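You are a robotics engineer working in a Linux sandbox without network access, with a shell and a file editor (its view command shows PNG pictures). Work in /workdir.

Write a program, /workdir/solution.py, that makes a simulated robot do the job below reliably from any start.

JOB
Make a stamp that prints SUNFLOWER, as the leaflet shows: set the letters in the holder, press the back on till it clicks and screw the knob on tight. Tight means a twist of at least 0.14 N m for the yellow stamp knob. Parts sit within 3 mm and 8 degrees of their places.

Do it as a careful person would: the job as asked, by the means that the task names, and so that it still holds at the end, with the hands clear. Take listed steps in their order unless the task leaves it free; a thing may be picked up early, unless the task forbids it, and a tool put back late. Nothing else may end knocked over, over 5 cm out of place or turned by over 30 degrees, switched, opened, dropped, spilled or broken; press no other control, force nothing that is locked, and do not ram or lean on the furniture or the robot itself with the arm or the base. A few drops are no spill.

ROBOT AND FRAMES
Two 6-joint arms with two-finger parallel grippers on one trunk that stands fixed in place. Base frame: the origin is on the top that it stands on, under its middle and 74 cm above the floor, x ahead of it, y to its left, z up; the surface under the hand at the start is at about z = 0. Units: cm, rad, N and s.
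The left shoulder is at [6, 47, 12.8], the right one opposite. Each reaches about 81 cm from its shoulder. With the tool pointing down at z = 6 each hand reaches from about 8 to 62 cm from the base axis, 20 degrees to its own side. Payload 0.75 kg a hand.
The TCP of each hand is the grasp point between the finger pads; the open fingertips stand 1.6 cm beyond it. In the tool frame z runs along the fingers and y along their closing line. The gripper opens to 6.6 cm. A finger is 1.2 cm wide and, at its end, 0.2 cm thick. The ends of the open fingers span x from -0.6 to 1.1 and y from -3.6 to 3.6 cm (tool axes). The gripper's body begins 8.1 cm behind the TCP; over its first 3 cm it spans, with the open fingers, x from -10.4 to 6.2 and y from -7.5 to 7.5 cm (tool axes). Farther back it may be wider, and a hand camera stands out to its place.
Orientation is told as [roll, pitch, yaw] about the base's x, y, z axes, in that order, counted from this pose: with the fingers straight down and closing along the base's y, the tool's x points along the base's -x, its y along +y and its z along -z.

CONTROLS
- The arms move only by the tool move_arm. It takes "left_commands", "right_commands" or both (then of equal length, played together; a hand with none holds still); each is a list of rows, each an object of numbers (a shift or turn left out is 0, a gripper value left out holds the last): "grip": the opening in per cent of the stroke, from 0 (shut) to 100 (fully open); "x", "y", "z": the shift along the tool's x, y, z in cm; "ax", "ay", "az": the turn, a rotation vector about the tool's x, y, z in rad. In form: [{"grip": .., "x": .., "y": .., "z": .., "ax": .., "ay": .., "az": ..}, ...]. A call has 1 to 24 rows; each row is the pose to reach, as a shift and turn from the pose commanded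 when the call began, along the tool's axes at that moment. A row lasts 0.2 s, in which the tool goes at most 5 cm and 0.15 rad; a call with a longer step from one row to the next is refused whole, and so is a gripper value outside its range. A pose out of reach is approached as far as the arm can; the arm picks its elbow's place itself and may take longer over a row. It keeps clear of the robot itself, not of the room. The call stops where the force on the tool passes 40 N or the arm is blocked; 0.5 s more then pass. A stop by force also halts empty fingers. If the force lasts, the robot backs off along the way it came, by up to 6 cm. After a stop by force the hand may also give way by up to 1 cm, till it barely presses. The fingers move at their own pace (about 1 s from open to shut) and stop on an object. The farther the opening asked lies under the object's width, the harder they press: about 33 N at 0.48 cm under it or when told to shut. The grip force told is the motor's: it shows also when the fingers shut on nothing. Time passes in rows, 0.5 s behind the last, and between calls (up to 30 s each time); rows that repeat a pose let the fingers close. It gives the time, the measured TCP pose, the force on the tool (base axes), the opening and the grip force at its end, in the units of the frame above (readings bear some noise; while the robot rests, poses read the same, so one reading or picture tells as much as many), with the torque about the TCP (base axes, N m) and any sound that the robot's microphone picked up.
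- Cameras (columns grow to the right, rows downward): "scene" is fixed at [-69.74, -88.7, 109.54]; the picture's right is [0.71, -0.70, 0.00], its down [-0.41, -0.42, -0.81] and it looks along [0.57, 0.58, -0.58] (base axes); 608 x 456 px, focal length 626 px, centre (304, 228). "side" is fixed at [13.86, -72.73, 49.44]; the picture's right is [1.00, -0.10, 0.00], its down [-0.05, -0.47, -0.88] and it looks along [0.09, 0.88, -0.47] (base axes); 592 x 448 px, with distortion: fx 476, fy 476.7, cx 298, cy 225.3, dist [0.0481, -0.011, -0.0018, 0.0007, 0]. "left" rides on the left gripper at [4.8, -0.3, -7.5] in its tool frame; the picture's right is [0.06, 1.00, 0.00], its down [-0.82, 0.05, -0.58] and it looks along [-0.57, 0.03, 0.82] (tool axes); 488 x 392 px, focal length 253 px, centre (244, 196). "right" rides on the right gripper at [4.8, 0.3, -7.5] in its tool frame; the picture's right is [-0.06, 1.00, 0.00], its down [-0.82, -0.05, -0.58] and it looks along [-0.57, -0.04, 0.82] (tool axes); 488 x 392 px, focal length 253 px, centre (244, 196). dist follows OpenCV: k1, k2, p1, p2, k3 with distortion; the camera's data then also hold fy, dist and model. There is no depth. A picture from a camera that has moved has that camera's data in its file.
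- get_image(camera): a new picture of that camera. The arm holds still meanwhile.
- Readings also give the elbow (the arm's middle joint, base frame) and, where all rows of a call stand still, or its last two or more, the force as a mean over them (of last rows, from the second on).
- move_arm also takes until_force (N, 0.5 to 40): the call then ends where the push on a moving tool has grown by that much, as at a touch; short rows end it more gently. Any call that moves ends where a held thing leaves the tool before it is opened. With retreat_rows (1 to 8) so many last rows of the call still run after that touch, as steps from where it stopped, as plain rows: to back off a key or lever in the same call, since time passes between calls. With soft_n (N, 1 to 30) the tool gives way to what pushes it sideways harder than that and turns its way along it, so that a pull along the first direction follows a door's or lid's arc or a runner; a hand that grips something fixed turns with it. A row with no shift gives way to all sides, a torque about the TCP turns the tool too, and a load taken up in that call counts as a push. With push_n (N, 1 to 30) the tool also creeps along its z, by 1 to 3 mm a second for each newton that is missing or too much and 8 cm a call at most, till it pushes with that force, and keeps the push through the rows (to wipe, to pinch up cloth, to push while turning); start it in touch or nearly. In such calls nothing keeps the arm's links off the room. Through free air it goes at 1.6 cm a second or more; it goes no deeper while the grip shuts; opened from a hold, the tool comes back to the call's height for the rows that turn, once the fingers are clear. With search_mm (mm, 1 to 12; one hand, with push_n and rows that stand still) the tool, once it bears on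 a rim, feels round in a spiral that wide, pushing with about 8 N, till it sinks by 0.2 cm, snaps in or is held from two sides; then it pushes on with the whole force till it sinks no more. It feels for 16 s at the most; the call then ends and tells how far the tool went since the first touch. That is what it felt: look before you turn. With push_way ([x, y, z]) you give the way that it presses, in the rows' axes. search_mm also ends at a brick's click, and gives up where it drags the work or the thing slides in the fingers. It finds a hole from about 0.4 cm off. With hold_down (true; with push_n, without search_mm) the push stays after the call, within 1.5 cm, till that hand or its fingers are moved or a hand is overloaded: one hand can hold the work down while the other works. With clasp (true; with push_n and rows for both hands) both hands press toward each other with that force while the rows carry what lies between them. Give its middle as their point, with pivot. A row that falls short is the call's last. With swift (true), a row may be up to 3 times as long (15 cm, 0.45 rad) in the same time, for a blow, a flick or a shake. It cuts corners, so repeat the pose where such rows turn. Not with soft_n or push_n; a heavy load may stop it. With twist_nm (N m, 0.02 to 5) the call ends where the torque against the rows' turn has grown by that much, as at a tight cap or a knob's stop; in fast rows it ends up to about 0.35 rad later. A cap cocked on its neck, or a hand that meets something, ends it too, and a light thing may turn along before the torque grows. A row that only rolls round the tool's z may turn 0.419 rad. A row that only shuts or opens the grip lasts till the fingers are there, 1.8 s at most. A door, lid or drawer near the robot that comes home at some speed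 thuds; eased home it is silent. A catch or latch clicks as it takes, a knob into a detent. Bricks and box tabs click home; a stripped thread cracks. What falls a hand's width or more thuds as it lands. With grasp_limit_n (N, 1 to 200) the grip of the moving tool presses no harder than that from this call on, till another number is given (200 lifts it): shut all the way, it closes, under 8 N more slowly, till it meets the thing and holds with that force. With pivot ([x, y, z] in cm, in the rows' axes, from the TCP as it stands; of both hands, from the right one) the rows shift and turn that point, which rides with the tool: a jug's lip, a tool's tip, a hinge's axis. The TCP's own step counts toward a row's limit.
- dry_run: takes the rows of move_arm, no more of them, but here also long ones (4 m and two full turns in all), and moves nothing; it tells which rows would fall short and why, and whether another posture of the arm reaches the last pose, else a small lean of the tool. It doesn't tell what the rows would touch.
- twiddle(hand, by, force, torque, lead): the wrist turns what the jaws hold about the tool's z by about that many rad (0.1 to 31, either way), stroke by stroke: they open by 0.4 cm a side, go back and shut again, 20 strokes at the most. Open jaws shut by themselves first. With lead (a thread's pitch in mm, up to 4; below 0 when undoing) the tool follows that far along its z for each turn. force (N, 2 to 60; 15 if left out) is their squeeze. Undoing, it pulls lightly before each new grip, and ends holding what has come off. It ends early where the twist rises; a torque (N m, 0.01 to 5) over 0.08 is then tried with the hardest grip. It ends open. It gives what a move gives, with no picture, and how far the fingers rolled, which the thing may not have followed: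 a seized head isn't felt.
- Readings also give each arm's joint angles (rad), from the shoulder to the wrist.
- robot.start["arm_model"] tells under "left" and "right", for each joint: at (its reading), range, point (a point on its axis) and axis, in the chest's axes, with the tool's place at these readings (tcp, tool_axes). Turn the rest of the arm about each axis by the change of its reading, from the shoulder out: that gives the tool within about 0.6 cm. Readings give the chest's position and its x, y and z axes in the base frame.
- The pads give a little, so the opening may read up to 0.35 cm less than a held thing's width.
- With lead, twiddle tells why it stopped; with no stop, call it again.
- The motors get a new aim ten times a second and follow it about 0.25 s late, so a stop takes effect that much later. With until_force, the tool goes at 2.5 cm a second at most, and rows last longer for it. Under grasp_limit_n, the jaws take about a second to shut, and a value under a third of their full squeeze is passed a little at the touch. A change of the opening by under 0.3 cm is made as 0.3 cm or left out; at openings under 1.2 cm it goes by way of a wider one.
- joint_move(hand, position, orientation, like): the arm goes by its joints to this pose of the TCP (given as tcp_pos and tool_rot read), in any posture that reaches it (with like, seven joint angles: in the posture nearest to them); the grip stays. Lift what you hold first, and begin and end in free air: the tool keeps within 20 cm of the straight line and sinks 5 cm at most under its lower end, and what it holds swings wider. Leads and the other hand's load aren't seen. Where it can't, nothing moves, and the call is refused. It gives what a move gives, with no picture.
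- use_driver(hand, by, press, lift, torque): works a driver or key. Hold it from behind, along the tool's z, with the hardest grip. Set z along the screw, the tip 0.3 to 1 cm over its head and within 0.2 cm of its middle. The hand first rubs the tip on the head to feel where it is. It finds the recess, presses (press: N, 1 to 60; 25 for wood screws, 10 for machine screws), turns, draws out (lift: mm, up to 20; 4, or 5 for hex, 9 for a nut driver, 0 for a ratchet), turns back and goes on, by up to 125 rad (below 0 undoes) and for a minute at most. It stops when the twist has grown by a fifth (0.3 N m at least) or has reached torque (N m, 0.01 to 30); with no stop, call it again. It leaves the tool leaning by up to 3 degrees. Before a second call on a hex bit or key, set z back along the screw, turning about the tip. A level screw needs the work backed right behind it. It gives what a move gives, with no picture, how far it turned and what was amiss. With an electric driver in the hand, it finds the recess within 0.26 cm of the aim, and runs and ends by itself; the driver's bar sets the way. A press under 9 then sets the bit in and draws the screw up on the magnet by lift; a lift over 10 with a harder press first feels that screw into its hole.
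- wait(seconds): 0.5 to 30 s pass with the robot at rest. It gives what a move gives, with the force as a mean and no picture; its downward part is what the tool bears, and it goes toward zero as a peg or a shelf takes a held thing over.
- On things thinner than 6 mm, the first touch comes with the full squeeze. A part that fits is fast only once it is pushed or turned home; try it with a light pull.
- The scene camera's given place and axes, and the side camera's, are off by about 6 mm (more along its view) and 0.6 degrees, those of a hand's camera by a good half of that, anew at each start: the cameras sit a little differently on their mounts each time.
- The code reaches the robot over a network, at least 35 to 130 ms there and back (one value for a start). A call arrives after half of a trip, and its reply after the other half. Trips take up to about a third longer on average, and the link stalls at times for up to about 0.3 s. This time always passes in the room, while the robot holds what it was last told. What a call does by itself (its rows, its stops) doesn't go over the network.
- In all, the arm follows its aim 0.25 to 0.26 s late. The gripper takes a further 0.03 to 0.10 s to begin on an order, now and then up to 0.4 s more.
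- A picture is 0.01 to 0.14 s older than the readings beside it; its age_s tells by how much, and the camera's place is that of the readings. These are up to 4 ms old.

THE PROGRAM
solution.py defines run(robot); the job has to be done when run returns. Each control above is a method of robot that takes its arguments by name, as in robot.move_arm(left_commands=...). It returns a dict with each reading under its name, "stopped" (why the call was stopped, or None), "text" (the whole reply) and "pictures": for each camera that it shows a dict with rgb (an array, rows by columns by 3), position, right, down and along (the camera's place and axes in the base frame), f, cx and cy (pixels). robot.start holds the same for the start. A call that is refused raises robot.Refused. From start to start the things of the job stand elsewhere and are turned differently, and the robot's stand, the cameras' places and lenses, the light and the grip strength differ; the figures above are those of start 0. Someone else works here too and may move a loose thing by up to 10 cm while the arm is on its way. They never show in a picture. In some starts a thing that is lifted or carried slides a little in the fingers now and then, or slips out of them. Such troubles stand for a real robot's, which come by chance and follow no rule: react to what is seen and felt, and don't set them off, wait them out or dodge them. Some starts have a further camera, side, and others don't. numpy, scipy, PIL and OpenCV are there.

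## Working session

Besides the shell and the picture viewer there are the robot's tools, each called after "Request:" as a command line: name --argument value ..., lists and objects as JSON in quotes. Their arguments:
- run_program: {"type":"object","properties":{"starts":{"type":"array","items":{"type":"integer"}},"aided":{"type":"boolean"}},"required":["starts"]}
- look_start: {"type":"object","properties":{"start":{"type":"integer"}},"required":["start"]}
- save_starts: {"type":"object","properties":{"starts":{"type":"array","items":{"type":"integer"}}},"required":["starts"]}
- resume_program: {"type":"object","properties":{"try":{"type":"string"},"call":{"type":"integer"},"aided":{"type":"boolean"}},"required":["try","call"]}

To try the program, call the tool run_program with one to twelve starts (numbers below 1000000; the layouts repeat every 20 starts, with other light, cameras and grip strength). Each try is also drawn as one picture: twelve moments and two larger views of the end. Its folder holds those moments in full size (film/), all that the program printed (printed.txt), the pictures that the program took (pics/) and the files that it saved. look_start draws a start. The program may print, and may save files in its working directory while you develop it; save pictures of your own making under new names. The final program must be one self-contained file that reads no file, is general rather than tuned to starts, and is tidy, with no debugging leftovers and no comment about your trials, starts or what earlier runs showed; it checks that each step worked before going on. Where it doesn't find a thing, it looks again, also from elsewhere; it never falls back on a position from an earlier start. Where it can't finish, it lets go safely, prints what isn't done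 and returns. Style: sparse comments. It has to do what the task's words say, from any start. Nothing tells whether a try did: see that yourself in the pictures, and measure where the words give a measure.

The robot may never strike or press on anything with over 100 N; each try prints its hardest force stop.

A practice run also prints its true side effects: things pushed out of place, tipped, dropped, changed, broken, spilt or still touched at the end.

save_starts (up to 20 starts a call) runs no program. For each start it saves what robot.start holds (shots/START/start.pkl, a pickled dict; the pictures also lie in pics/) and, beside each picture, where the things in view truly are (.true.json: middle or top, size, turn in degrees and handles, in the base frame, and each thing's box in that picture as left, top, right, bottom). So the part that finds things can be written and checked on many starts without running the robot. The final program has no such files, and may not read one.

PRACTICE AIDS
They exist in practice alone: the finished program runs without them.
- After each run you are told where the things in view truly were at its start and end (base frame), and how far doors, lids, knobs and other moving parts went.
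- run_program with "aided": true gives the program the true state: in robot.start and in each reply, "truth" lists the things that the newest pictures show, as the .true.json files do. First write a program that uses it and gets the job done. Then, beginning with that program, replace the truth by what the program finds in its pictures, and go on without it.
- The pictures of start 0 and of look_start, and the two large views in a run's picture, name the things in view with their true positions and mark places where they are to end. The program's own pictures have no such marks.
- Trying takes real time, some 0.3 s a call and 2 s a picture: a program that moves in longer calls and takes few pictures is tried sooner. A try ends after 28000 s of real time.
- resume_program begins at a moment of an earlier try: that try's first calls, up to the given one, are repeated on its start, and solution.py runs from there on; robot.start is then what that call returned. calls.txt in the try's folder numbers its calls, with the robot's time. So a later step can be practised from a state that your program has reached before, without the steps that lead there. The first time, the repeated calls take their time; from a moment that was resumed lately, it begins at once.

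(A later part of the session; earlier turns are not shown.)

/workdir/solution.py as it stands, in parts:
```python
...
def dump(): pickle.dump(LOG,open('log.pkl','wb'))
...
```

```bash
cd /workdir; cat > tmp/k1.py <<'E'
import pickle,numpy as np
from scipy.spatial.transform import Rotation as Rot
np.set_printoptions(precision=4,suppress=True,linewidth=160)
R0=np.diag([-1.,1,-1])
def rpy2R(r): return Rot.from_euler('xyz',r).as_matrix()@R0
L=pickle.load(open('runs/002_start0/log.pkl','rb'))
n=0
for e in L:
    if 'pic' not in e: rep=e['rep']
    else:
        n+=1
        if n==4: print(str(e['rep'])[:700])
        for c,p in e['pic'].items():
            if c in('left','right') and n%3==0:
                R=rpy2R(rep[c+'_tool_rot']); t=np.array(rep[c+'_tcp_pos'])
                print(c,R.T@(p['position']-t),(R.T@np.c_[p['right'],p['down'],p['along']]).T.ravel(),p['f'],p['cx'],p['cy'])
for s in range(0,20,2):
  d=pickle.load(open(f'shots/{s}/start.pkl','rb'))
  print(s,[(c,p['rgb'].shape[1],p['f'],p['cx'],p['cy'],'dist' in p) for c,p in d['pictures'].items() if c in('left','right')], [ (rpy2R(d[c+'_tool_rot']).T@(d['pictures'][c]['position']-d[c+'_tcp_pos'])).round(2).tolist() for c in ('left','right')])
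E
python3 tmp/k1.py | cut -c1-730
```

```text
right [ 4.7073  0.3439 -7.4251] [-0.0603  0.9981 -0.0004 -0.8158 -0.0496 -0.5761 -0.5751 -0.0343  0.8174] 253.4 244.0 196.0
{'stopped': None, 'text': 'taken', 'taken': '', 'truth': [{'name': 'letter o peg', 'centre': [45.2, 13.8, 3.1], 'size': [1.5, 1.5, 4.3], 'yaw': 159.0, 'tilt': 0, 'foot_top_z': [0.9, 5.2]}, {'name': 'letter f peg', 'centre': [33.3, 33.3, 3.1], 'size': [1.5, 1.5, 4.3], 'yaw': -78.0, 'tilt': 0, 'foot_top_z': [0.9, 5.2]}, {'name': 'letter s peg', 'centre': [39.5, -11.0, 3.1], 'size': [1.5, 1.5, 4.3], 'yaw': -136.0, 'tilt': 0, 'foot_top_z': [0.9, 5.2]}, {'name': 'letter w peg', 'centre': [31.9, -9.4, 3.1], 'size': [1.5, 1.5, 4.3], 'yaw': 165.0, 'tilt': 0, 'foot_top_z': [0.9, 5.2]}, {'name': 'letter e peg', 'centre': [17.5, 8.4, 2.2], 'size': [1.5, 1.5, 4.3], 'yaw': -113.0, 'tilt': 0, 'foot_top_z'
right [ 4.7149  0.2462 -7.4595] [-0.059   0.9983 -0.0011 -0.8162 -0.0488 -0.5757 -0.5747 -0.0332  0.8177] 253.4 244.0 196.0
right [ 4.7205  0.1741 -7.4799] [-0.0586  0.9982  0.0009 -0.8168 -0.0474 -0.5749 -0.5739 -0.0344  0.8182] 253.4 244.0 196.0
left [ 4.7653 -0.3395 -7.4468] [ 0.0613  0.9981 -0.0017 -0.8177  0.0493 -0.5735 -0.5725  0.0365  0.8191] 253.4 244.0 196.0
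left [ 4.7489 -0.3334 -7.5434] [ 0.0613  0.9982 -0.0012 -0.8168  0.0494 -0.5748 -0.5736  0.0362  0.8184] 253.4 244.0 196.0
0 [('right', 488, 253.4, 244.0, 196.0, False), ('left', 488, 253.4, 244.0, 196.0, False)] [[4.74, -0.3, -7.44], [4.68, 0.27, -7.5]]
2 [('right', 488, 253.4, 244.0, 196.0, False), ('left', 488, 253.4, 244.0, 196.0, False)] [[4.8, -0.37, -7.43], [4.78, 0.15, -7.53]]
4 [('right', 488, 253.4, 244.0, 196.0, False), ('left', 488, 253.4, 244.0, 196.0, False)] [[4.83, -0.22, -7.47], [4.87, 0.35, -7.51]]
6 [('right', 488, 253.4, 244.0, 196.0, False), ('left', 488, 253.4, 244.0, 196.0, False)] [[4.79, -0.36, -7.44], [4.77, 0.17, -7.53]]
8 [('right', 488, 253.4, 244.0, 196.0, False), ('left', 488, 253.4, 244.0, 196.0, False)] [[4.81, -0.36, -7.42], [4.81, 0.22, -7.51]]
10 [('right', 488, 253.4, 244.0, 196.0, False), ('left', 488, 253.4, 244.0, 196.0, False)] [[4.8, -0.34, -7.44], [4.79, 0.17, -7.5]]
12 [('right', 488, 253.4, 244.0, 196.0, False), ('left', 488, 253.4, 244.0, 196.0, False)] [[4.86, -0.25, -7.46], [4.91, 0.34, -7.53]]
14 [('right', 488, 253.4, 244.0, 196.0, False), ('left', 488, 253.4, 244.0, 196.0, False)] [[4.76, -0.25, -7.46], [4.7, 0.31, -7.5]]
16 [('right', 488, 253.4, 244.0, 196.0, False), ('left', 488, 253.4, 244.0, 196.0, False)] [[4.73, -0.24, -7.46], [4.74, 0.31, -7.5]]
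18 [('right', 488, 253.4, 244.0, 196.0, False), ('left', 488, 253.4, 244.0, 196.0, False)] [[4.84, -0.33, -7.44], [4.94, 0.25, -7.55]]
```

```bash
cd /workdir; cat > tmp/pnp.py <<'E'
import pickle,json,numpy as np,cv2,itertools
from scipy.spatial.transform import Rotation as Rot
from scipy.optimize import least_squares
np.set_printoptions(precision=3,suppress=True,linewidth=160)
C=np.array(list(itertools.product([-.5,.5],repeat=3)))
def boxpnp(p,things):
    R=np.c_[p['right'],p['down'],p['along']]; t=np.array(p['position']); H,W=p['rgb'].shape[:2]
    R=Rot.from_matrix(R).as_matrix()
    def res(x):
        Q=Rot.from_rotvec(x[:3]).as_matrix()@R; o=t+x[3:]; r=[]
        for th in things:
            if th['tilt'] or 'peg' not in th['name'] and 'back' not in th['name'] and 'holder' not in th['name']: continue
            X=Rot.from_euler('z',th['yaw'],degrees=True).apply(C*th['size'])+th['centre']
            c=(X-o)@Q; uv=c[:,:2]/c[:,2:]*p['f']+[p['cx'],p['cy']]
            b=np.r_[uv.min(0),uv.max(0)]; B=np.array(th['box'])
            ok=(B>0)&(B<[W-1,H-1,W-1,H-1])
            r+=list((b-B)[ok])
        return np.r_[r,x[3:]*0.3]
    s=least_squares(res,np.zeros(6),loss='soft_l1')
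    return Rot.from_rotvec(s.x[:3]).as_matrix()@R,t+s.x[3:],s
if __name__=='__main__':
  for s in range(20):
    d=pickle.load(open(f'shots/{s}/start.pkl','rb')); o=''
    for c in ('left','right'):
        R,t,r=boxpnp(d['pictures'][c],json.load(open(f'shots/{s}/pics/000_{c}.true.json'))['things'])
        o+=f'{c} {np.degrees(r.x[:3]).round(1)} {r.x[3:].round(1)} {np.abs(r.fun).mean():.2f}  '
    print(s,o)
E
python3 tmp/pnp.py
```

```text
Traceback (most recent call last):
  File "/workdir/tmp/pnp.py", line 25, in <module>
    R,t,r=boxpnp(d['pictures'][c],json.load(open(f'shots/{s}/pics/000_{c}.true.json'))['things'])
          ~~~~~~^^^^^^^^^^^^^^^^^^^^^^^^^^^^^^^^^^^^^^^^^^^^^^^^^^^^^^^^^^^^^^^^^^^^^^^^^^^^^^^^^
  File "/workdir/tmp/pnp.py", line 19, in boxpnp
    s=least_squares(res,np.zeros(6),loss='soft_l1')
  File "/workdir/tmp/pnp.py", line 15, in res
    b=np.r_[uv.min(0),uv.max(0)]; B=np.array(th['box'])
                                             ~~^^^^^^^
KeyError: 'box'
```

```bash
cd /workdir; sed -i "s/if th\['tilt'\] or/if 'box' not in th or th['tilt'] or/" tmp/pnp.py; python3 tmp/pnp.py; python3 -c "
import json
for t in json.load(open('shots/0/pics/000_right.true.json'))['things']: print(t['name'],t.get('box'))"
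```

```text
0 left [-1.9  3.4  0.9] [0.2 1.1 0.7] 1.12  right [-5.   0.1 -1.1] [ 0.  -0.1 -0. ] 1.07  
1 left [-1.8  2.9 -0.6] [ 1.8 -0.2  1.1] 1.92  right [-1.4 -0.9 -1.1] [0.5 0.5 0.5] 0.70  
2 left [ 1.  -0.3  1.3] [0.3 0.3 0.6] 1.18  right [-0.8  1.4 -4.4] [ 0.5  0.4 -0. ] 1.21  
3 left [-5.2  0.8  0.7] [-0.3 -0.3  0. ] 1.36  right [-0.7 -1.2  3.7] [ 0.7 -1.1  0.6] 2.59  
4 left [ 1.6  0.3 -2.2] [ 1.   0.4 -0.1] 0.85  right [ 3.5 -1.7  2.1] [ 1.6 -2.7  0. ] 10.54  
5 left [-2.6  4.9  0.1] [-0.2  0.5  1.3] 3.88  right [0.3 1.5 2.7] [ 0.5 -0.1 -0. ] 0.96  
6 left [-0.1  3.6  2.5] [1.9 0.8 0.5] 1.34  right [-1.5  3.2  4.5] [ 2.8 -0.6  0.2] 0.86  
7 left [-4.   1.8  1.2] [0.4 1.  0.3] 1.79  right [-1.3  3.3  2.4] [ 1.9 -0.9 -0.3] 1.15  
8 left [ 2.2 -0.5  2.8] [-0.2 -0.6  0.1] 1.04  right [ 1.9 -1.1  3. ] [ 0.1 -0.9 -1.4] 2.29  
9 left [-3.8  0.4  4.1] [-0.3  1.8  1.6] 1.26  right [3.  1.4 0.6] [ 0.1 -1.6 -0.1] 0.69  
10 left [-1.1 -2.2 -2. ] [0.2 1.3 0.1] 1.49  right [-2.9  1.5  3.7] [ 0.6  0.8 -0.4] 5.55  
11 left [ 1.3  0.2 -0.4] [ 0.8 -0.  -0.2] 0.85  right [-0.7  5.4  2.4] [ 0.8 -1.4  0.8] 1.11  
12 left [-3.9  2.3  1.5] [1.2 1.2 0.9] 1.69  right [-1.3  0.5 -2.1] [ 1.3  0.3 -0.4] 1.22  
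13 left [-3.9  1.4 -2.9] [ 0.5  1.3 -0.2] 0.88  right [ 7.9 30.8  0.9] [15.2 -5.5 -0.5] 9.97  
14 left [ 0.9 -0.3 -3.9] [ 0.4  0.4 -0.3] 1.65  right [ 2.6 -0.   1.7] [ 0.1 -2.   0.6] 4.06  
15 left [-2.4  7.2 -1.4] [1.8 1.6 0.9] 1.31  right [-2.5  0.9 -0.2] [ 0.6 -0.1 -0.1] 0.73  
16 left [-2.6  6.   4.4] [2.  1.8 1.1] 2.39  right [2.8 2.  1.9] [ 0.  -0.6  0.6] 1.17  
17 left [ 1.5  1.1 -1. ] [ 0.8 -0.3  0.7] 0.58  right [ 0.6 -0.1  0.2] [ 0.1 -0.3  0.1] 1.35  
18 left [-9.4  3.1  2.4] [0.9 4.3 1.1] 10.83  right [-0.1  0.   0. ] [ 0.5 -0.9 -0.4] 0.86  
19 left [-2.1  2.7  0.1] [0.1 0.7 0.6] 1.84  right [ 1.2  0.6 -1.7] [ 0.2 -0.2  0.2] 1.13  
letter o peg None
letter f peg None
letter s peg [282, 125, 302, 153]
letter w peg [299, 49, 324, 74]
letter e peg None
letter r peg None
letter n peg None
letter l peg None
letter u peg None
stamp back [275, 155, 449, 180]
yellow stamp knob [461, 57, 488, 96]
letter y peg [206, 75, 228, 98]
letter a peg None
letter holder [337, 0, 488, 40]
letter d peg None
stamp board [69, 0, 488, 216]
```

```bash
cd /workdir; cat > tmp/rect.py <<'E'
import sys; sys.path.insert(0,'tmp')
from pnp import *
def rect(im,R,t,z,x0,x1,y0,y1,s):
    X,Y=np.meshgrid(np.arange(x1,x0,-1/s),np.arange(y1,y0,-1/s),indexing='ij')
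    c=(np.stack([X,Y,X*0+z],-1)-t)@R; uv=(c[...,:2]/c[...,2:]*253.4+[243.5,195.5]).astype(np.float32)
    return cv2.remap(im,uv[...,0],uv[...,1],cv2.INTER_CUBIC)
if __name__=='__main__':
  out=[]
  for s,c in((0,'right'),(2,'left')):
    d=pickle.load(open(f'shots/{s}/start.pkl','rb'))
    R,t,r=boxpnp(d['pictures'][c],json.load(open(f'shots/{s}/pics/000_{c}.true.json'))['things'])
    im=d['pictures'][c]['rgb'][...,::-1].copy()
    o=rect(im,R,t,.9,18,55,-36,42,22).astype(np.float32)
    g=o[...,1]; o=np.clip(o+4*(g-cv2.GaussianBlur(g,(0,0),6)).clip(-10,10)[...,None],0,255).astype(np.uint8)
    for y in range(-35,42,5): cv2.putText(o,str(y),(int((42-y)*22),12),0,.4,(0,0,255)); cv2.line(o,(int((42-y)*22),0),(int((42-y)*22),25),(0,0,255))
    for x in range(20,55,5): cv2.putText(o,str(x),(0,int((55-x)*22)),0,.4,(0,0,255)); cv2.line(o,(0,int((55-x)*22)),(30,int((55-x)*22)),(0,0,255))
    out.append(o)
  cv2.imwrite('tmp/a.png',np.vstack(out))
E
python3 tmp/rect.py
```

```text
(no output)
```

View /workdir/tmp/a.png

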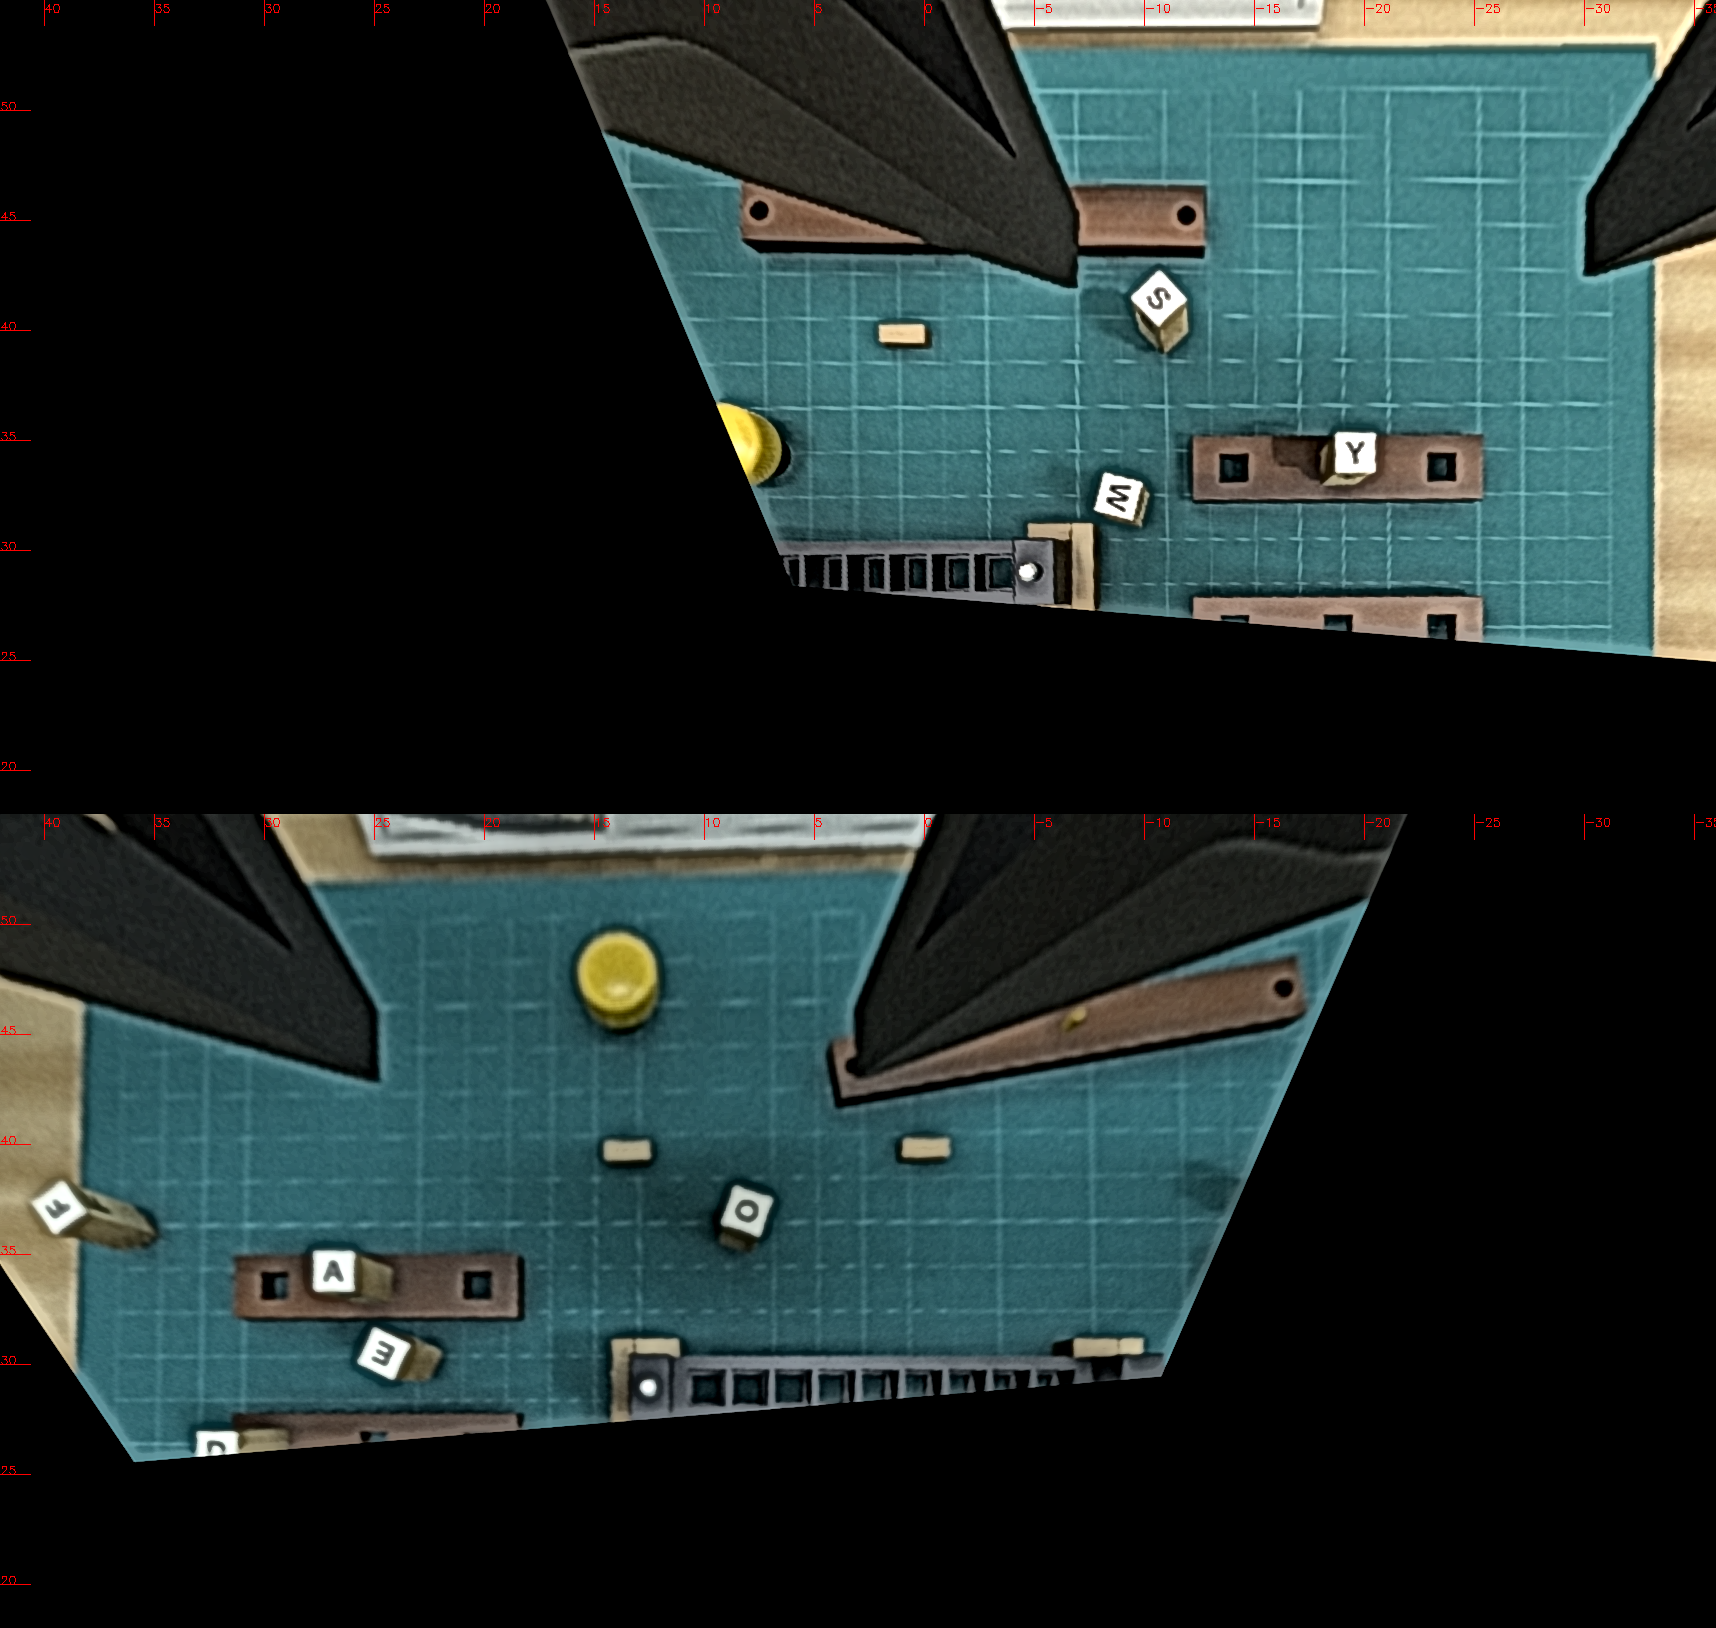

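```bash
cd /workdir; mkdir -p src; cat > src/a_geom.py <<'E'
"""Assembles the SUNFLOWER word stamp. Units: cm, rad, N, s."""
import itertools
from collections import namedtuple

import cv2
import numpy as np
from numpy.linalg import norm
from scipy.spatial import ConvexHull
from scipy.spatial.transform import Rotation

DEG = np.pi / 180
EX, EY, EZ = np.eye(3)


# ---------------------------------------------------------------- geometry

def turn(v):
    return cv2.Rodrigues(np.asarray(v, float))[0]


def rotvec(R):
    return Rotation.from_matrix(R).as_rotvec()


def pose(p=(0, 0, 0), R=None):
    T = np.eye(4)
    T[:3, 3] = p
    if R is not None:
        T[:3, :3] = R
    return T


def spin(v):
    return pose(R=turn(v))


def inv(T):
    return pose(-T[:3, :3].T @ T[:3, 3], T[:3, :3].T)


def apply(T, X):
    return np.asarray(X, float) @ T[:3, :3].T + T[:3, 3]


def nudge(T, d):
    """T shifted and turned by the six numbers d, along its own axes."""
    return T @ pose(d[:3], turn(d[3:]))


def gap(A, B):
    """The six numbers that nudge A into B."""
    D = inv(A) @ B
    return np.r_[D[:3, 3], rotvec(D[:3, :3])]


def raised(T, dz):
    return pose((0, 0, dz)) @ T


def unit(v):
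    return v / np.maximum(norm(v, axis=-1, keepdims=True), 1e-12)


def wrap(a):
    return (a + np.pi) % (2 * np.pi) - np.pi


def heading(T):
    return np.arctan2(T[1, 0], T[0, 0])


def flat(x, y, z, yaw):
    return pose((x, y, z), turn(yaw * EZ))


DOWN = np.diag([-1.0, 1.0, -1.0])


# -------------------------------------------------------------- kinematics

UPPER_ARM = np.array([5.955, 0.0, 30.0])
FOREARM, HAND = 30.0, 19.98
JOINT_AXES = (EZ, EY, EY, EZ, EY, EZ)
JOINT_LINKS = (0 * EZ, UPPER_ARM, FOREARM * EZ, 0 * EZ, 0 * EZ, HAND * EZ)
JOINT_LOW = np.array([-3.05, -1.81, 0.035, -3.05, -1.83, -3.05])
JOINT_HIGH = np.array([3.05, 1.22, 3.1, 3.05, 2.199, 3.05])


def chain(q):
    """Joint points, joint axes and tool pose, from the shoulder."""
    p, R, points, axes = np.zeros(3), np.eye(3), [], []
    for angle, axis, link in zip(q, JOINT_AXES, JOINT_LINKS):
        points.append(p)
        axes.append(R @ axis)
        R = R @ turn(angle * axis)
        p = p + R @ link
    return np.array(points), np.array(axes), pose(p, R)


def forward(q):
    return chain(q)[2]


def inverse(T):
    """Joint angles for a tool pose given from the shoulder, or None."""
    w = T[:3, 3] - HAND * T[:3, 2]
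    upper, bend = norm(UPPER_ARM), np.arctan2(UPPER_ARM[0], UPPER_ARM[2])
    c = (w @ w - upper ** 2 - FOREARM ** 2) / (2 * upper * FOREARM)
    if abs(c) >= 1:
        return None
    elbow = np.arccos(c)
    waist = np.arctan2(w[1], w[0])
    lift = np.arctan2(norm(w[:2]), w[2]) - np.arctan2(FOREARM * np.sin(elbow), upper + FOREARM * c)
    W = (turn(waist * EZ) @ turn((lift + elbow) * EY)).T @ T[:3, :3]
    return np.array([waist, lift - bend, elbow + bend, np.arctan2(W[1, 2], W[0, 2]),
                     np.arccos(np.clip(W[2, 2], -1, 1)), np.arctan2(W[2, 1], -W[2, 0])])
E
cat > tmp/coll.py <<'E'
import pickle,time
def rd(rep,h): return pose(rep[h+'_tcp_pos'],Rotation.from_euler('xyz',rep[h+'_tool_rot']).as_matrix()@DOWN)
LOG=[]
class H:
    def __init__(s,robot,h):
        s.r=robot; s.h=h; s.c=rd(robot.start,h); s.S=pose((6,47 if h=='left' else -47,12.8))
    def ik(s,T): return inverse(inv(s.S)@T)
    def log(s,kind,r,**k):
        LOG.append(dict(h=s.h,kind=kind,c=s.c.copy(),rep={k:v for k,v in r.items() if k not in('pictures','truth')},pic=r.get('pictures'),**k)); return r
    def go(s,T,grip=None,n=None):
        q0=s.ik(s.c); q1=s.ik(T)
        if n is None: n=int(max(1,np.abs(q1-q0).max()/0.1+1,np.abs(q1-q0)[:3].max()/0.05+1))
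        P=[s.S@forward(q0+(q1-q0)*(i+1)/n) for i in range(n)]
        while P:
            rows=[dict(zip(['x','y','z','ax','ay','az'],map(float,gap(s.c,p)))) for p in P[:20]]
            if grip is not None:
                for r in rows: r['grip']=grip
            r=s.r.move_arm(**{s.h+'_commands':rows}); s.c=P[:20][-1]; s.log('move',r,path=P[:20]); P=P[20:]
            if r['stopped']: print(r['text'])
    def wait(s,t=.5): s.log('wait',s.r.wait(seconds=t))
    def pic(s,c=None): s.log('pic',s.r.get_image(camera=c or s.h))
def run(robot):
    rng=np.random.default_rng(int(robot.start['left_tcp_pos'][0]*100))
    A={h:H(robot,h) for h in('left','right')}
    for h,sg in(('left',1),('right',-1)): A[h].go(pose((22,sg*36,24),DOWN))
    for h,sg in(('left',1),('right',-1)):
        a=A[h]
        T=pose((27,sg*20,20),DOWN)
        r=robot.joint_move(hand=h,position=T[:3,3].tolist(),orientation=[0,0,0]); a.c=T; a.log('joint',r); print(r['text'])
        print(robot.dry_run(**{h+'_commands':[dict(x=-5),dict(x=-50)]})['text'])
        for g in (100,70,45,25,0):
            a.go(T,grip=g,n=1); a.wait(); a.pic()
        a.go(T,grip=100,n=1)
        k=0
        while k<14:
            T=pose((rng.uniform(20,40),sg*rng.uniform(-8,30),rng.uniform(11,20)),turn(rng.normal(0,.2,3)*[1,1,0])@turn(EZ*rng.uniform(-2.2,2.2))@DOWN)
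            q=a.ik(T)
            if q is None or (q<JOINT_LOW+.25).any() or (q>JOINT_HIGH-.1).any() or q[2]<.55: continue
            k+=1
            a.go(T); a.wait(); a.pic()
            for j in range(3):
                T2=pose(rng.normal(0,.7,3))@T@spin(rng.normal(0,.02,3))
                if a.ik(T2) is None: continue
                a.go(T2,n=int(rng.integers(1,4)))
                if j==0: a.wait(1)
                a.pic()
        a.go(pose((22,sg*36,24),DOWN))
    pickle.dump((robot.start,LOG),open('log.pkl','wb'))
E
cat src/a_geom.py tmp/coll.py > solution.py
```

```text
(no output)
```

Request:
run_program --starts '[0,14,17]' --aided true

```text
start 0: the program ran to its end; ended at 328 s after 327 calls; force stops 0; side effects: none; picture: runs/003_start0/film.png
truly, at the start (base frame, cm): letter o peg middle [45.2, 13.8, 3.1], turned 159.0 degrees; letter f peg middle [33.3, 33.3, 3.1], turned -78.0 degrees; letter s peg middle [39.5, -11.0, 3.1], turned -136.0 degrees; letter w peg middle [31.9, -9.4, 3.1], turned 165.0 degrees; letter e peg middle [17.5, 8.4, 2.2], turned -113.0 degrees; letter r peg middle [29.5, 27.0, 3.1], turned 16.0 degrees; letter n peg middle [19.6, 19.5, 2.2], turned -80.0 degrees; letter l peg middle [25.0, -0.5, 3.1], turned -165.0 degrees; letter u peg middle [17.3, -19.6, 2.2], turned 101.0 degrees; stamp back middle [44.5, -2.8, 2.0], turned -91.0 degrees; yellow stamp knob middle [34.3, 6.8, 2.7], turned -151.0 degrees; letter y peg middle [33.5, -18.5, 3.3], turned -90.0 degrees; letter a peg middle [33.5, 24.5, 3.3], turned -90.0 degrees; letter holder middle [29.0, 3.0, 4.1], turned -90.0 degrees; letter d peg middle [26.5, 29.0, 3.3], turned -90.0 degrees; stamp board middle [36.5, 3.0,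 1.4], turned -90.0 degrees
truly, at the end (base frame, cm): letter o peg middle [45.2, 13.8, 3.1], turned 159.0 degrees; letter f peg middle [33.3, 33.3, 3.1], turned -78.0 degrees; letter s peg middle [39.5, -11.0, 3.1], turned -136.0 degrees; letter w peg middle [31.9, -9.4, 3.1], turned 165.0 degrees; letter e peg middle [17.5, 8.4, 2.2], turned -113.0 degrees; letter r peg middle [29.5, 27.0, 3.1], turned 16.0 degrees; letter n peg middle [19.6, 19.5, 2.2], turned -80.0 degrees; letter l peg middle [25.0, -0.5, 3.1], turned -165.0 degrees; letter u peg middle [17.3, -19.6, 2.2], turned 101.0 degrees; stamp back middle [44.5, -2.8, 2.0], turned -91.0 degrees; yellow stamp knob middle [34.3, 6.8, 2.7], turned -151.0 degrees; letter d peg middle [26.5, 29.0, 3.3], turned -90.0 degrees; letter a peg middle [33.5, 24.5, 3.3], turned -90.0 degrees; letter y peg middle [33.5, -18.5, 3.3], turned -90.0 degrees; letter holder middle [29.0, 3.0, 4.1], turned -90.0 degrees; stamp board middle [36.5, 3.0, 1.4], turned -90.0 degrees
time: 9.1
left_tcp_pos: [26.77, 20.44, 19.57]
left_tool_rot: [0.009, 0.01, 0.002]
left_ft_force: [-1.5, 2.4, -0.8]
left_ft_torque: [0.1, 0.05, -0.02]
left_width: 6.6
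left_finger_force: 0.0
left_joint angles: [0.904, -0.059, 0.0, 1.747, 0.003, 1.466, 0.904]
left_elbow: [8.62, 43.71, 43.1]
right_tcp_pos: [21.99, -35.92, 24.0]
right_tool_rot: [0.002, 0.004, -0.005]
right_ft_force: [1.9, 1.3, 1.8]
right_ft_torque: [-0.06, 0.04, -0.01]
right_width: 6.6
right_finger_force: 0.0
right_joint angles: [0.602, -0.543, 0.0, 2.033, 0.003, 1.655, 0.607]
right_elbow: [-2.6, -52.89, 41.6]
chest position: [-0.0, 0.01, 12.81]
chest axes: [[1.0, 0.0, 0.0], [0.0, 1.0, 0.0], [0.0, 0.0, 1.0]]
left hand would fall short: row 2 (row 2: the arm is stretched; short by 24.0 cm and 0.0 rad; no clear posture reaches the last pose from here)
time: 167.1
left_tcp_pos: [22.06, 35.82, 23.39]
left_tool_rot: [0.012, 0.018, -0.004]
left_ft_force: [1.2, -0.1, -1.1]
left_ft_torque: [-0.05, -0.05, -0.06]
left_width: 6.6
left_finger_force: 0.0
left_joint angles: [0.607, -0.527, 0.0, 2.044, 0.0, 1.648, 0.604]
left_elbow: [-2.2, 52.7, 41.7]
right_tcp_pos: [26.75, -20.39, 19.63]
right_tool_rot: [-0.014, 0.01, -0.002]
right_ft_force: [-2.0, -1.8, -1.8]
right_ft_torque: [-0.07, 0.09, 0.01]
right_width: 6.6
right_finger_force: 0.0
right_joint angles: [0.908, -0.054, 0.0, 1.744, 0.002, 1.471, 0.909]
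right_elbow: [8.59, -43.61, 43.1]
chest position: [-0.0, 0.01, 12.81]
chest axes: [[1.0, 0.0, 0.0], [0.0, 1.0, 0.0], [0.0, 0.0, 1.0]]
right hand would fall short: row 2 (row 2: the arm is stretched; short by 24.0 cm and 0.0 rad; no clear posture reaches the last pose from here)

start 14: the program crashed; ended at 274 s after 270 calls; force stops 0; side effects: none; picture: runs/003_start14/film.png
truly, at the start (base frame, cm): letter o peg middle [38.1, -3.5, 3.1], turned 6.0 degrees; letter f peg middle [34.4, 32.2, 3.1], turned 135.0 degrees; letter s peg middle [44.7, -3.0, 3.1], turned -11.0 degrees; letter w peg middle [36.6, -28.4, 3.1], turned 82.0 degrees; letter e peg middle [26.2, 16.0, 3.1], turned -170.0 degrees; letter r peg middle [23.1, -3.1, 3.1], turned -115.0 degrees; letter n peg middle [17.1, 9.6, 0.8], turned -128.0 degrees; letter l peg middle [18.2, -3.6, 2.2], turned -163.0 degrees; letter u peg middle [14.7, 4.1, 0.8], turned -124.0 degrees; stamp back middle [43.4, 9.8, 2.0], turned 40.0 degrees; yellow stamp knob middle [36.0, -14.1, 2.7], turned -137.0 degrees; letter y peg middle [33.5, -18.5, 3.3], turned -90.0 degrees; letter a peg middle [33.5, 24.5, 3.3], turned -90.0 degrees; letter holder middle [29.0, 3.0, 4.1], turned -90.0 degrees; letter d peg middle [26.5, 29.0, 3.3], turned -90.0 degrees; stamp board middle [36.5, 3.0, 1.4], turned -90.0 degrees
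truly, at the end (base frame, cm): letter o peg middle [38.1, -3.5, 3.1], turned 6.0 degrees; letter f peg middle [34.4, 32.2, 3.1], turned 135.0 degrees; letter s peg middle [44.7, -3.0, 3.1], turned -11.0 degrees; letter w peg middle [36.6, -28.4, 3.1], turned 82.0 degrees; letter e peg middle [26.2, 16.0, 3.1], turned -170.0 degrees; letter r peg middle [23.1, -3.1, 3.1], turned -115.0 degrees; letter n peg middle [17.1, 9.6, 0.8], turned -128.0 degrees; letter l peg middle [18.2, -3.6, 2.2], turned -163.0 degrees; letter u peg middle [14.7, 4.1, 0.8], turned -124.0 degrees; stamp back middle [43.4, 9.8, 2.0], turned 40.0 degrees; yellow stamp knob middle [36.0, -14.1, 2.7], turned -137.0 degrees; letter holder middle [29.0, 3.0, 4.1], turned -90.0 degrees; letter d peg middle [26.5, 29.0, 3.3], turned -90.0 degrees; letter y peg middle [33.5, -18.5, 3.3], turned -90.0 degrees; stamp board middle [36.5, 3.0, 1.4], turned -90.0 degrees; letter a peg middle [33.5, 24.5, 3.3], turned -90.0 degrees
time: 9.7
left_tcp_pos: [26.81, 20.44, 19.62]
left_tool_rot: [0.012, 0.012, 0.003]
left_ft_force: [-1.4, 1.5, -1.2]
left_ft_torque: [0.09, 0.06, -0.02]
left_width: 6.59
left_finger_force: 0.1
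left_joint angles: [0.906, -0.056, 0.0, 1.742, 0.002, 1.473, 0.908]
left_elbow: [8.69, 43.6, 43.11]
right_tcp_pos: [22.04, -35.85, 24.02]
right_tool_rot: [0.0, 0.003, -0.003]
right_ft_force: [3.6, 1.3, 2.5]
right_ft_torque: [-0.04, 0.06, 0.0]
right_width: 6.59
right_finger_force: 0.0
right_joint angles: [0.604, -0.539, 0.0, 2.03, 0.003, 1.655, 0.607]
right_elbow: [-2.5, -52.9, 41.63]
chest position: [-0.01, -0.01, 12.78]
chest axes: [[1.0, 0.0, 0.0], [0.0, 1.0, 0.0], [0.0, 0.0, 1.0]]
left hand would fall short: row 2 (row 2: the arm is stretched; short by 24.2 cm and 0.0 rad; no clear posture reaches the last pose from here)
time: 182.4
left_tcp_pos: [22.16, 35.8, 23.51]
left_tool_rot: [0.007, 0.014, 0.0]
left_ft_force: [2.5, -2.1, 0.4]
left_ft_torque: [-0.06, -0.07, -0.03]
left_width: 6.59
left_finger_force: 0.0
left_joint angles: [0.604, -0.529, 0.0, 2.04, 0.002, 1.646, 0.604]
left_elbow: [-2.21, 52.7, 41.7]
right_tcp_pos: [26.77, -20.47, 19.58]
right_tool_rot: [-0.011, 0.011, -0.002]
right_ft_force: [-2.0, -2.3, -2.1]
right_ft_torque: [-0.07, 0.05, 0.02]
right_width: 6.59
right_finger_force: 0.1
right_joint angles: [0.906, -0.058, 0.0, 1.747, 0.003, 1.468, 0.908]
right_elbow: [8.59, -43.69, 43.11]
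chest position: [-0.01, -0.01, 12.78]
chest axes: [[1.0, 0.0, 0.0], [0.0, 1.0, 0.0], [0.0, 0.0, 1.0]]
right hand would fall short: row 2 (row 2: the arm is stretched; short by 23.9 cm and 0.0 rad; no clear posture reaches the last pose from here)
Traceback (most recent call last):
  File "solution.py", line 156, in run
    a.go(T); a.wait(); a.pic()
    ~~~~^^^
  File "solution.py", line 134, in go
    r=s.r.move_arm(**{s.h+'_commands':rows}); s.c=P[:20][-1]; s.log('move',r,path=P[:20]); P=P[20:]
Refused: row 5 steps farther than a row can; nothing moved

start 17: the program ran to its end; ended at 362 s after 335 calls; force stops 0; side effects: none; picture: runs/003_start17/film.png
truly, at the start (base frame, cm): letter o peg middle [44.0, 30.2, 3.1], turned 60.0 degrees; letter f peg middle [36.4, 35.9, 3.1], turned -16.0 degrees; letter s peg middle [48.7, 17.1, 3.1], turned -81.0 degrees; letter w peg middle [36.6, -17.9, 3.1], turned -147.0 degrees; letter e peg middle [25.2, 15.7, 3.1], turned -164.0 degrees; letter r peg middle [22.6, 36.5, 3.1], turned -19.0 degrees; letter n peg middle [17.5, 10.6, 2.2], turned -83.0 degrees; letter l peg middle [27.5, 0.2, 2.4], turned -90.0 degrees; letter u peg middle [18.6, 6.7, 2.2], turned 49.0 degrees; stamp back middle [39.5, 17.0, 2.8], turned -90.0 degrees; yellow stamp knob middle [34.4, 7.8, 2.7], turned -76.0 degrees; letter a peg middle [33.5, 34.5, 3.3], turned -90.0 degrees; letter y peg middle [33.5, -8.5, 3.3], turned -90.0 degrees; letter d peg middle [26.5, 39.0, 3.3], turned -90.0 degrees; letter holder middle [29.0, 13.0, 4.1], turned -90.0 degrees; stamp board middle [36.5, 13.0, 1.4], turned -90.0 degrees
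truly, at the end (base frame, cm): letter o peg middle [44.0, 30.2, 3.1], turned 60.0 degrees; letter f peg middle [36.4, 35.9, 3.1], turned -16.0 degrees; letter s peg middle [48.7, 17.1, 3.1], turned -81.0 degrees; letter w peg middle [36.6, -17.9, 3.1], turned -147.0 degrees; letter e peg middle [25.2, 15.7, 3.1], turned -164.0 degrees; letter r peg middle [22.6, 36.5, 3.1], turned -19.0 degrees; letter n peg middle [17.5, 10.6, 2.2], turned -83.0 degrees; letter l peg middle [27.5, 0.2, 2.4], turned -90.0 degrees; letter u peg middle [18.6, 6.7, 2.2], turned 49.0 degrees; stamp back middle [39.5, 17.0, 2.8], turned -90.0 degrees; yellow stamp knob middle [34.4, 7.8, 2.7], turned -76.0 degrees; letter d peg middle [26.5, 39.0, 3.3], turned -90.0 degrees; letter a peg middle [33.5, 34.5, 3.3], turned -90.0 degrees; letter holder middle [29.0, 13.0, 4.1], turned -90.0 degrees; stamp board middle [36.5, 13.0, 1.4], turned -90.0 degrees; letter y peg middle [33.5, -8.5, 3.3], turned -90.0 degrees
time: 11.5
left_tcp_pos: [26.82, 20.51, 19.51]
left_tool_rot: [0.015, 0.007, 0.0]
left_ft_force: [-2.6, 3.4, -1.8]
left_ft_torque: [0.09, 0.04, -0.02]
left_width: 6.6
left_finger_force: 0.0
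left_joint angles: [0.908, -0.056, 0.0, 1.747, -0.003, 1.468, 0.908]
left_elbow: [8.59, 43.59, 43.09]
right_tcp_pos: [22.05, -36.12, 24.04]
right_tool_rot: [0.01, 0.007, -0.002]
right_ft_force: [2.4, 1.4, 2.2]
right_ft_torque: [-0.07, 0.03, -0.02]
right_width: 6.6
right_finger_force: 0.0
right_joint angles: [0.583, -0.546, 0.0, 2.033, 0.012, 1.655, 0.586]
right_elbow: [-2.8, -52.8, 41.51]
chest position: [0.0, -0.01, 12.79]
chest axes: [[1.0, 0.0, 0.0], [0.0, 1.0, 0.0], [0.0, 0.0, 1.0]]
left hand would fall short: row 2 (row 2: the arm is stretched; short by 24.1 cm and 0.0 rad; no clear posture reaches the last pose from here)
time: 178.6
left_tcp_pos: [22.24, 35.93, 23.62]
left_tool_rot: [0.005, 0.011, -0.002]
left_ft_force: [1.7, -1.1, 2.5]
left_ft_torque: [0.01, -0.02, 0.0]
left_width: 6.6
left_finger_force: 0.0
left_joint angles: [0.595, -0.531, 0.0, 2.037, 0.002, 1.648, 0.593]
left_elbow: [-2.29, 52.6, 41.71]
right_tcp_pos: [26.76, -20.5, 19.55]
right_tool_rot: [-0.011, 0.014, -0.003]
right_ft_force: [-2.1, -2.6, -1.0]
right_ft_torque: [-0.06, 0.04, 0.02]
right_width: 6.6
right_finger_force: 0.1
right_joint angles: [0.904, -0.058, 0.0, 1.747, 0.005, 1.47, 0.906]
right_elbow: [8.58, -43.72, 43.11]
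chest position: [0.0, -0.01, 12.79]
chest axes: [[1.0, 0.0001, 0.0], [-0.0001, 1.0, 0.0], [0.0, 0.0, 1.0]]
right hand would fall short: row 2 (row 2: the arm is stretched; short by 23.9 cm and 0.0 rad; no clear posture reaches the last pose from here)
```

```bash
cd /workdir; ls runs; head -c 2500 runs/003_start0/printed.txt; df -h /workdir
```

```text
002_start0
003_start0
003_start14
003_start17
time: 9.1
left_tcp_pos: [26.77, 20.44, 19.57]
left_tool_rot: [0.009, 0.01, 0.002]
left_ft_force: [-1.5, 2.4, -0.8]
left_ft_torque: [0.1, 0.05, -0.02]
left_width: 6.6
left_finger_force: 0.0
left_joint angles: [0.904, -0.059, 0.0, 1.747, 0.003, 1.466, 0.904]
left_elbow: [8.62, 43.71, 43.1]
right_tcp_pos: [21.99, -35.92, 24.0]
right_tool_rot: [0.002, 0.004, -0.005]
right_ft_force: [1.9, 1.3, 1.8]
right_ft_torque: [-0.06, 0.04, -0.01]
right_width: 6.6
right_finger_force: 0.0
right_joint angles: [0.602, -0.543, 0.0, 2.033, 0.003, 1.655, 0.607]
right_elbow: [-2.6, -52.89, 41.6]
chest position: [-0.0, 0.01, 12.81]
chest axes: [[1.0, 0.0, 0.0], [0.0, 1.0, 0.0], [0.0, 0.0, 1.0]]
left hand would fall short: row 2 (row 2: the arm is stretched; short by 24.0 cm and 0.0 rad; no clear posture reaches the last pose from here)
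time: 167.1
left_tcp_pos: [22.06, 35.82, 23.39]
left_tool_rot: [0.012, 0.018, -0.004]
left_ft_force: [1.2, -0.1, -1.1]
left_ft_torque: [-0.05, -0.05, -0.06]
left_width: 6.6
left_finger_force: 0.0
left_joint angles: [0.607, -0.527, 0.0, 2.044, 0.0, 1.648, 0.604]
left_elbow: [-2.2, 52.7, 41.7]
right_tcp_pos: [26.75, -20.39, 19.63]
right_tool_rot: [-0.014, 0.01, -0.002]
right_ft_force: [-2.0, -1.8, -1.8]
right_ft_torque: [-0.07, 0.09, 0.01]
right_width: 6.6
right_finger_force: 0.0
right_joint angles: [0.908, -0.054, 0.0, 1.744, 0.002, 1.471, 0.909]
right_elbow: [8.59, -43.61, 43.1]
chest position: [-0.0, 0.01, 12.81]
chest axes: [[1.0, 0.0, 0.0], [0.0, 1.0, 0.0], [0.0, 0.0, 1.0]]
right hand would fall short: row 2 (row 2: the arm is stretched; short by 24.0 cm and 0.0 rad; no clear posture reaches the last pose from here)
Filesystem      Size  Used Avail Use% Mounted on
/dev/vda        252G  1.7G   80G   3% /
```

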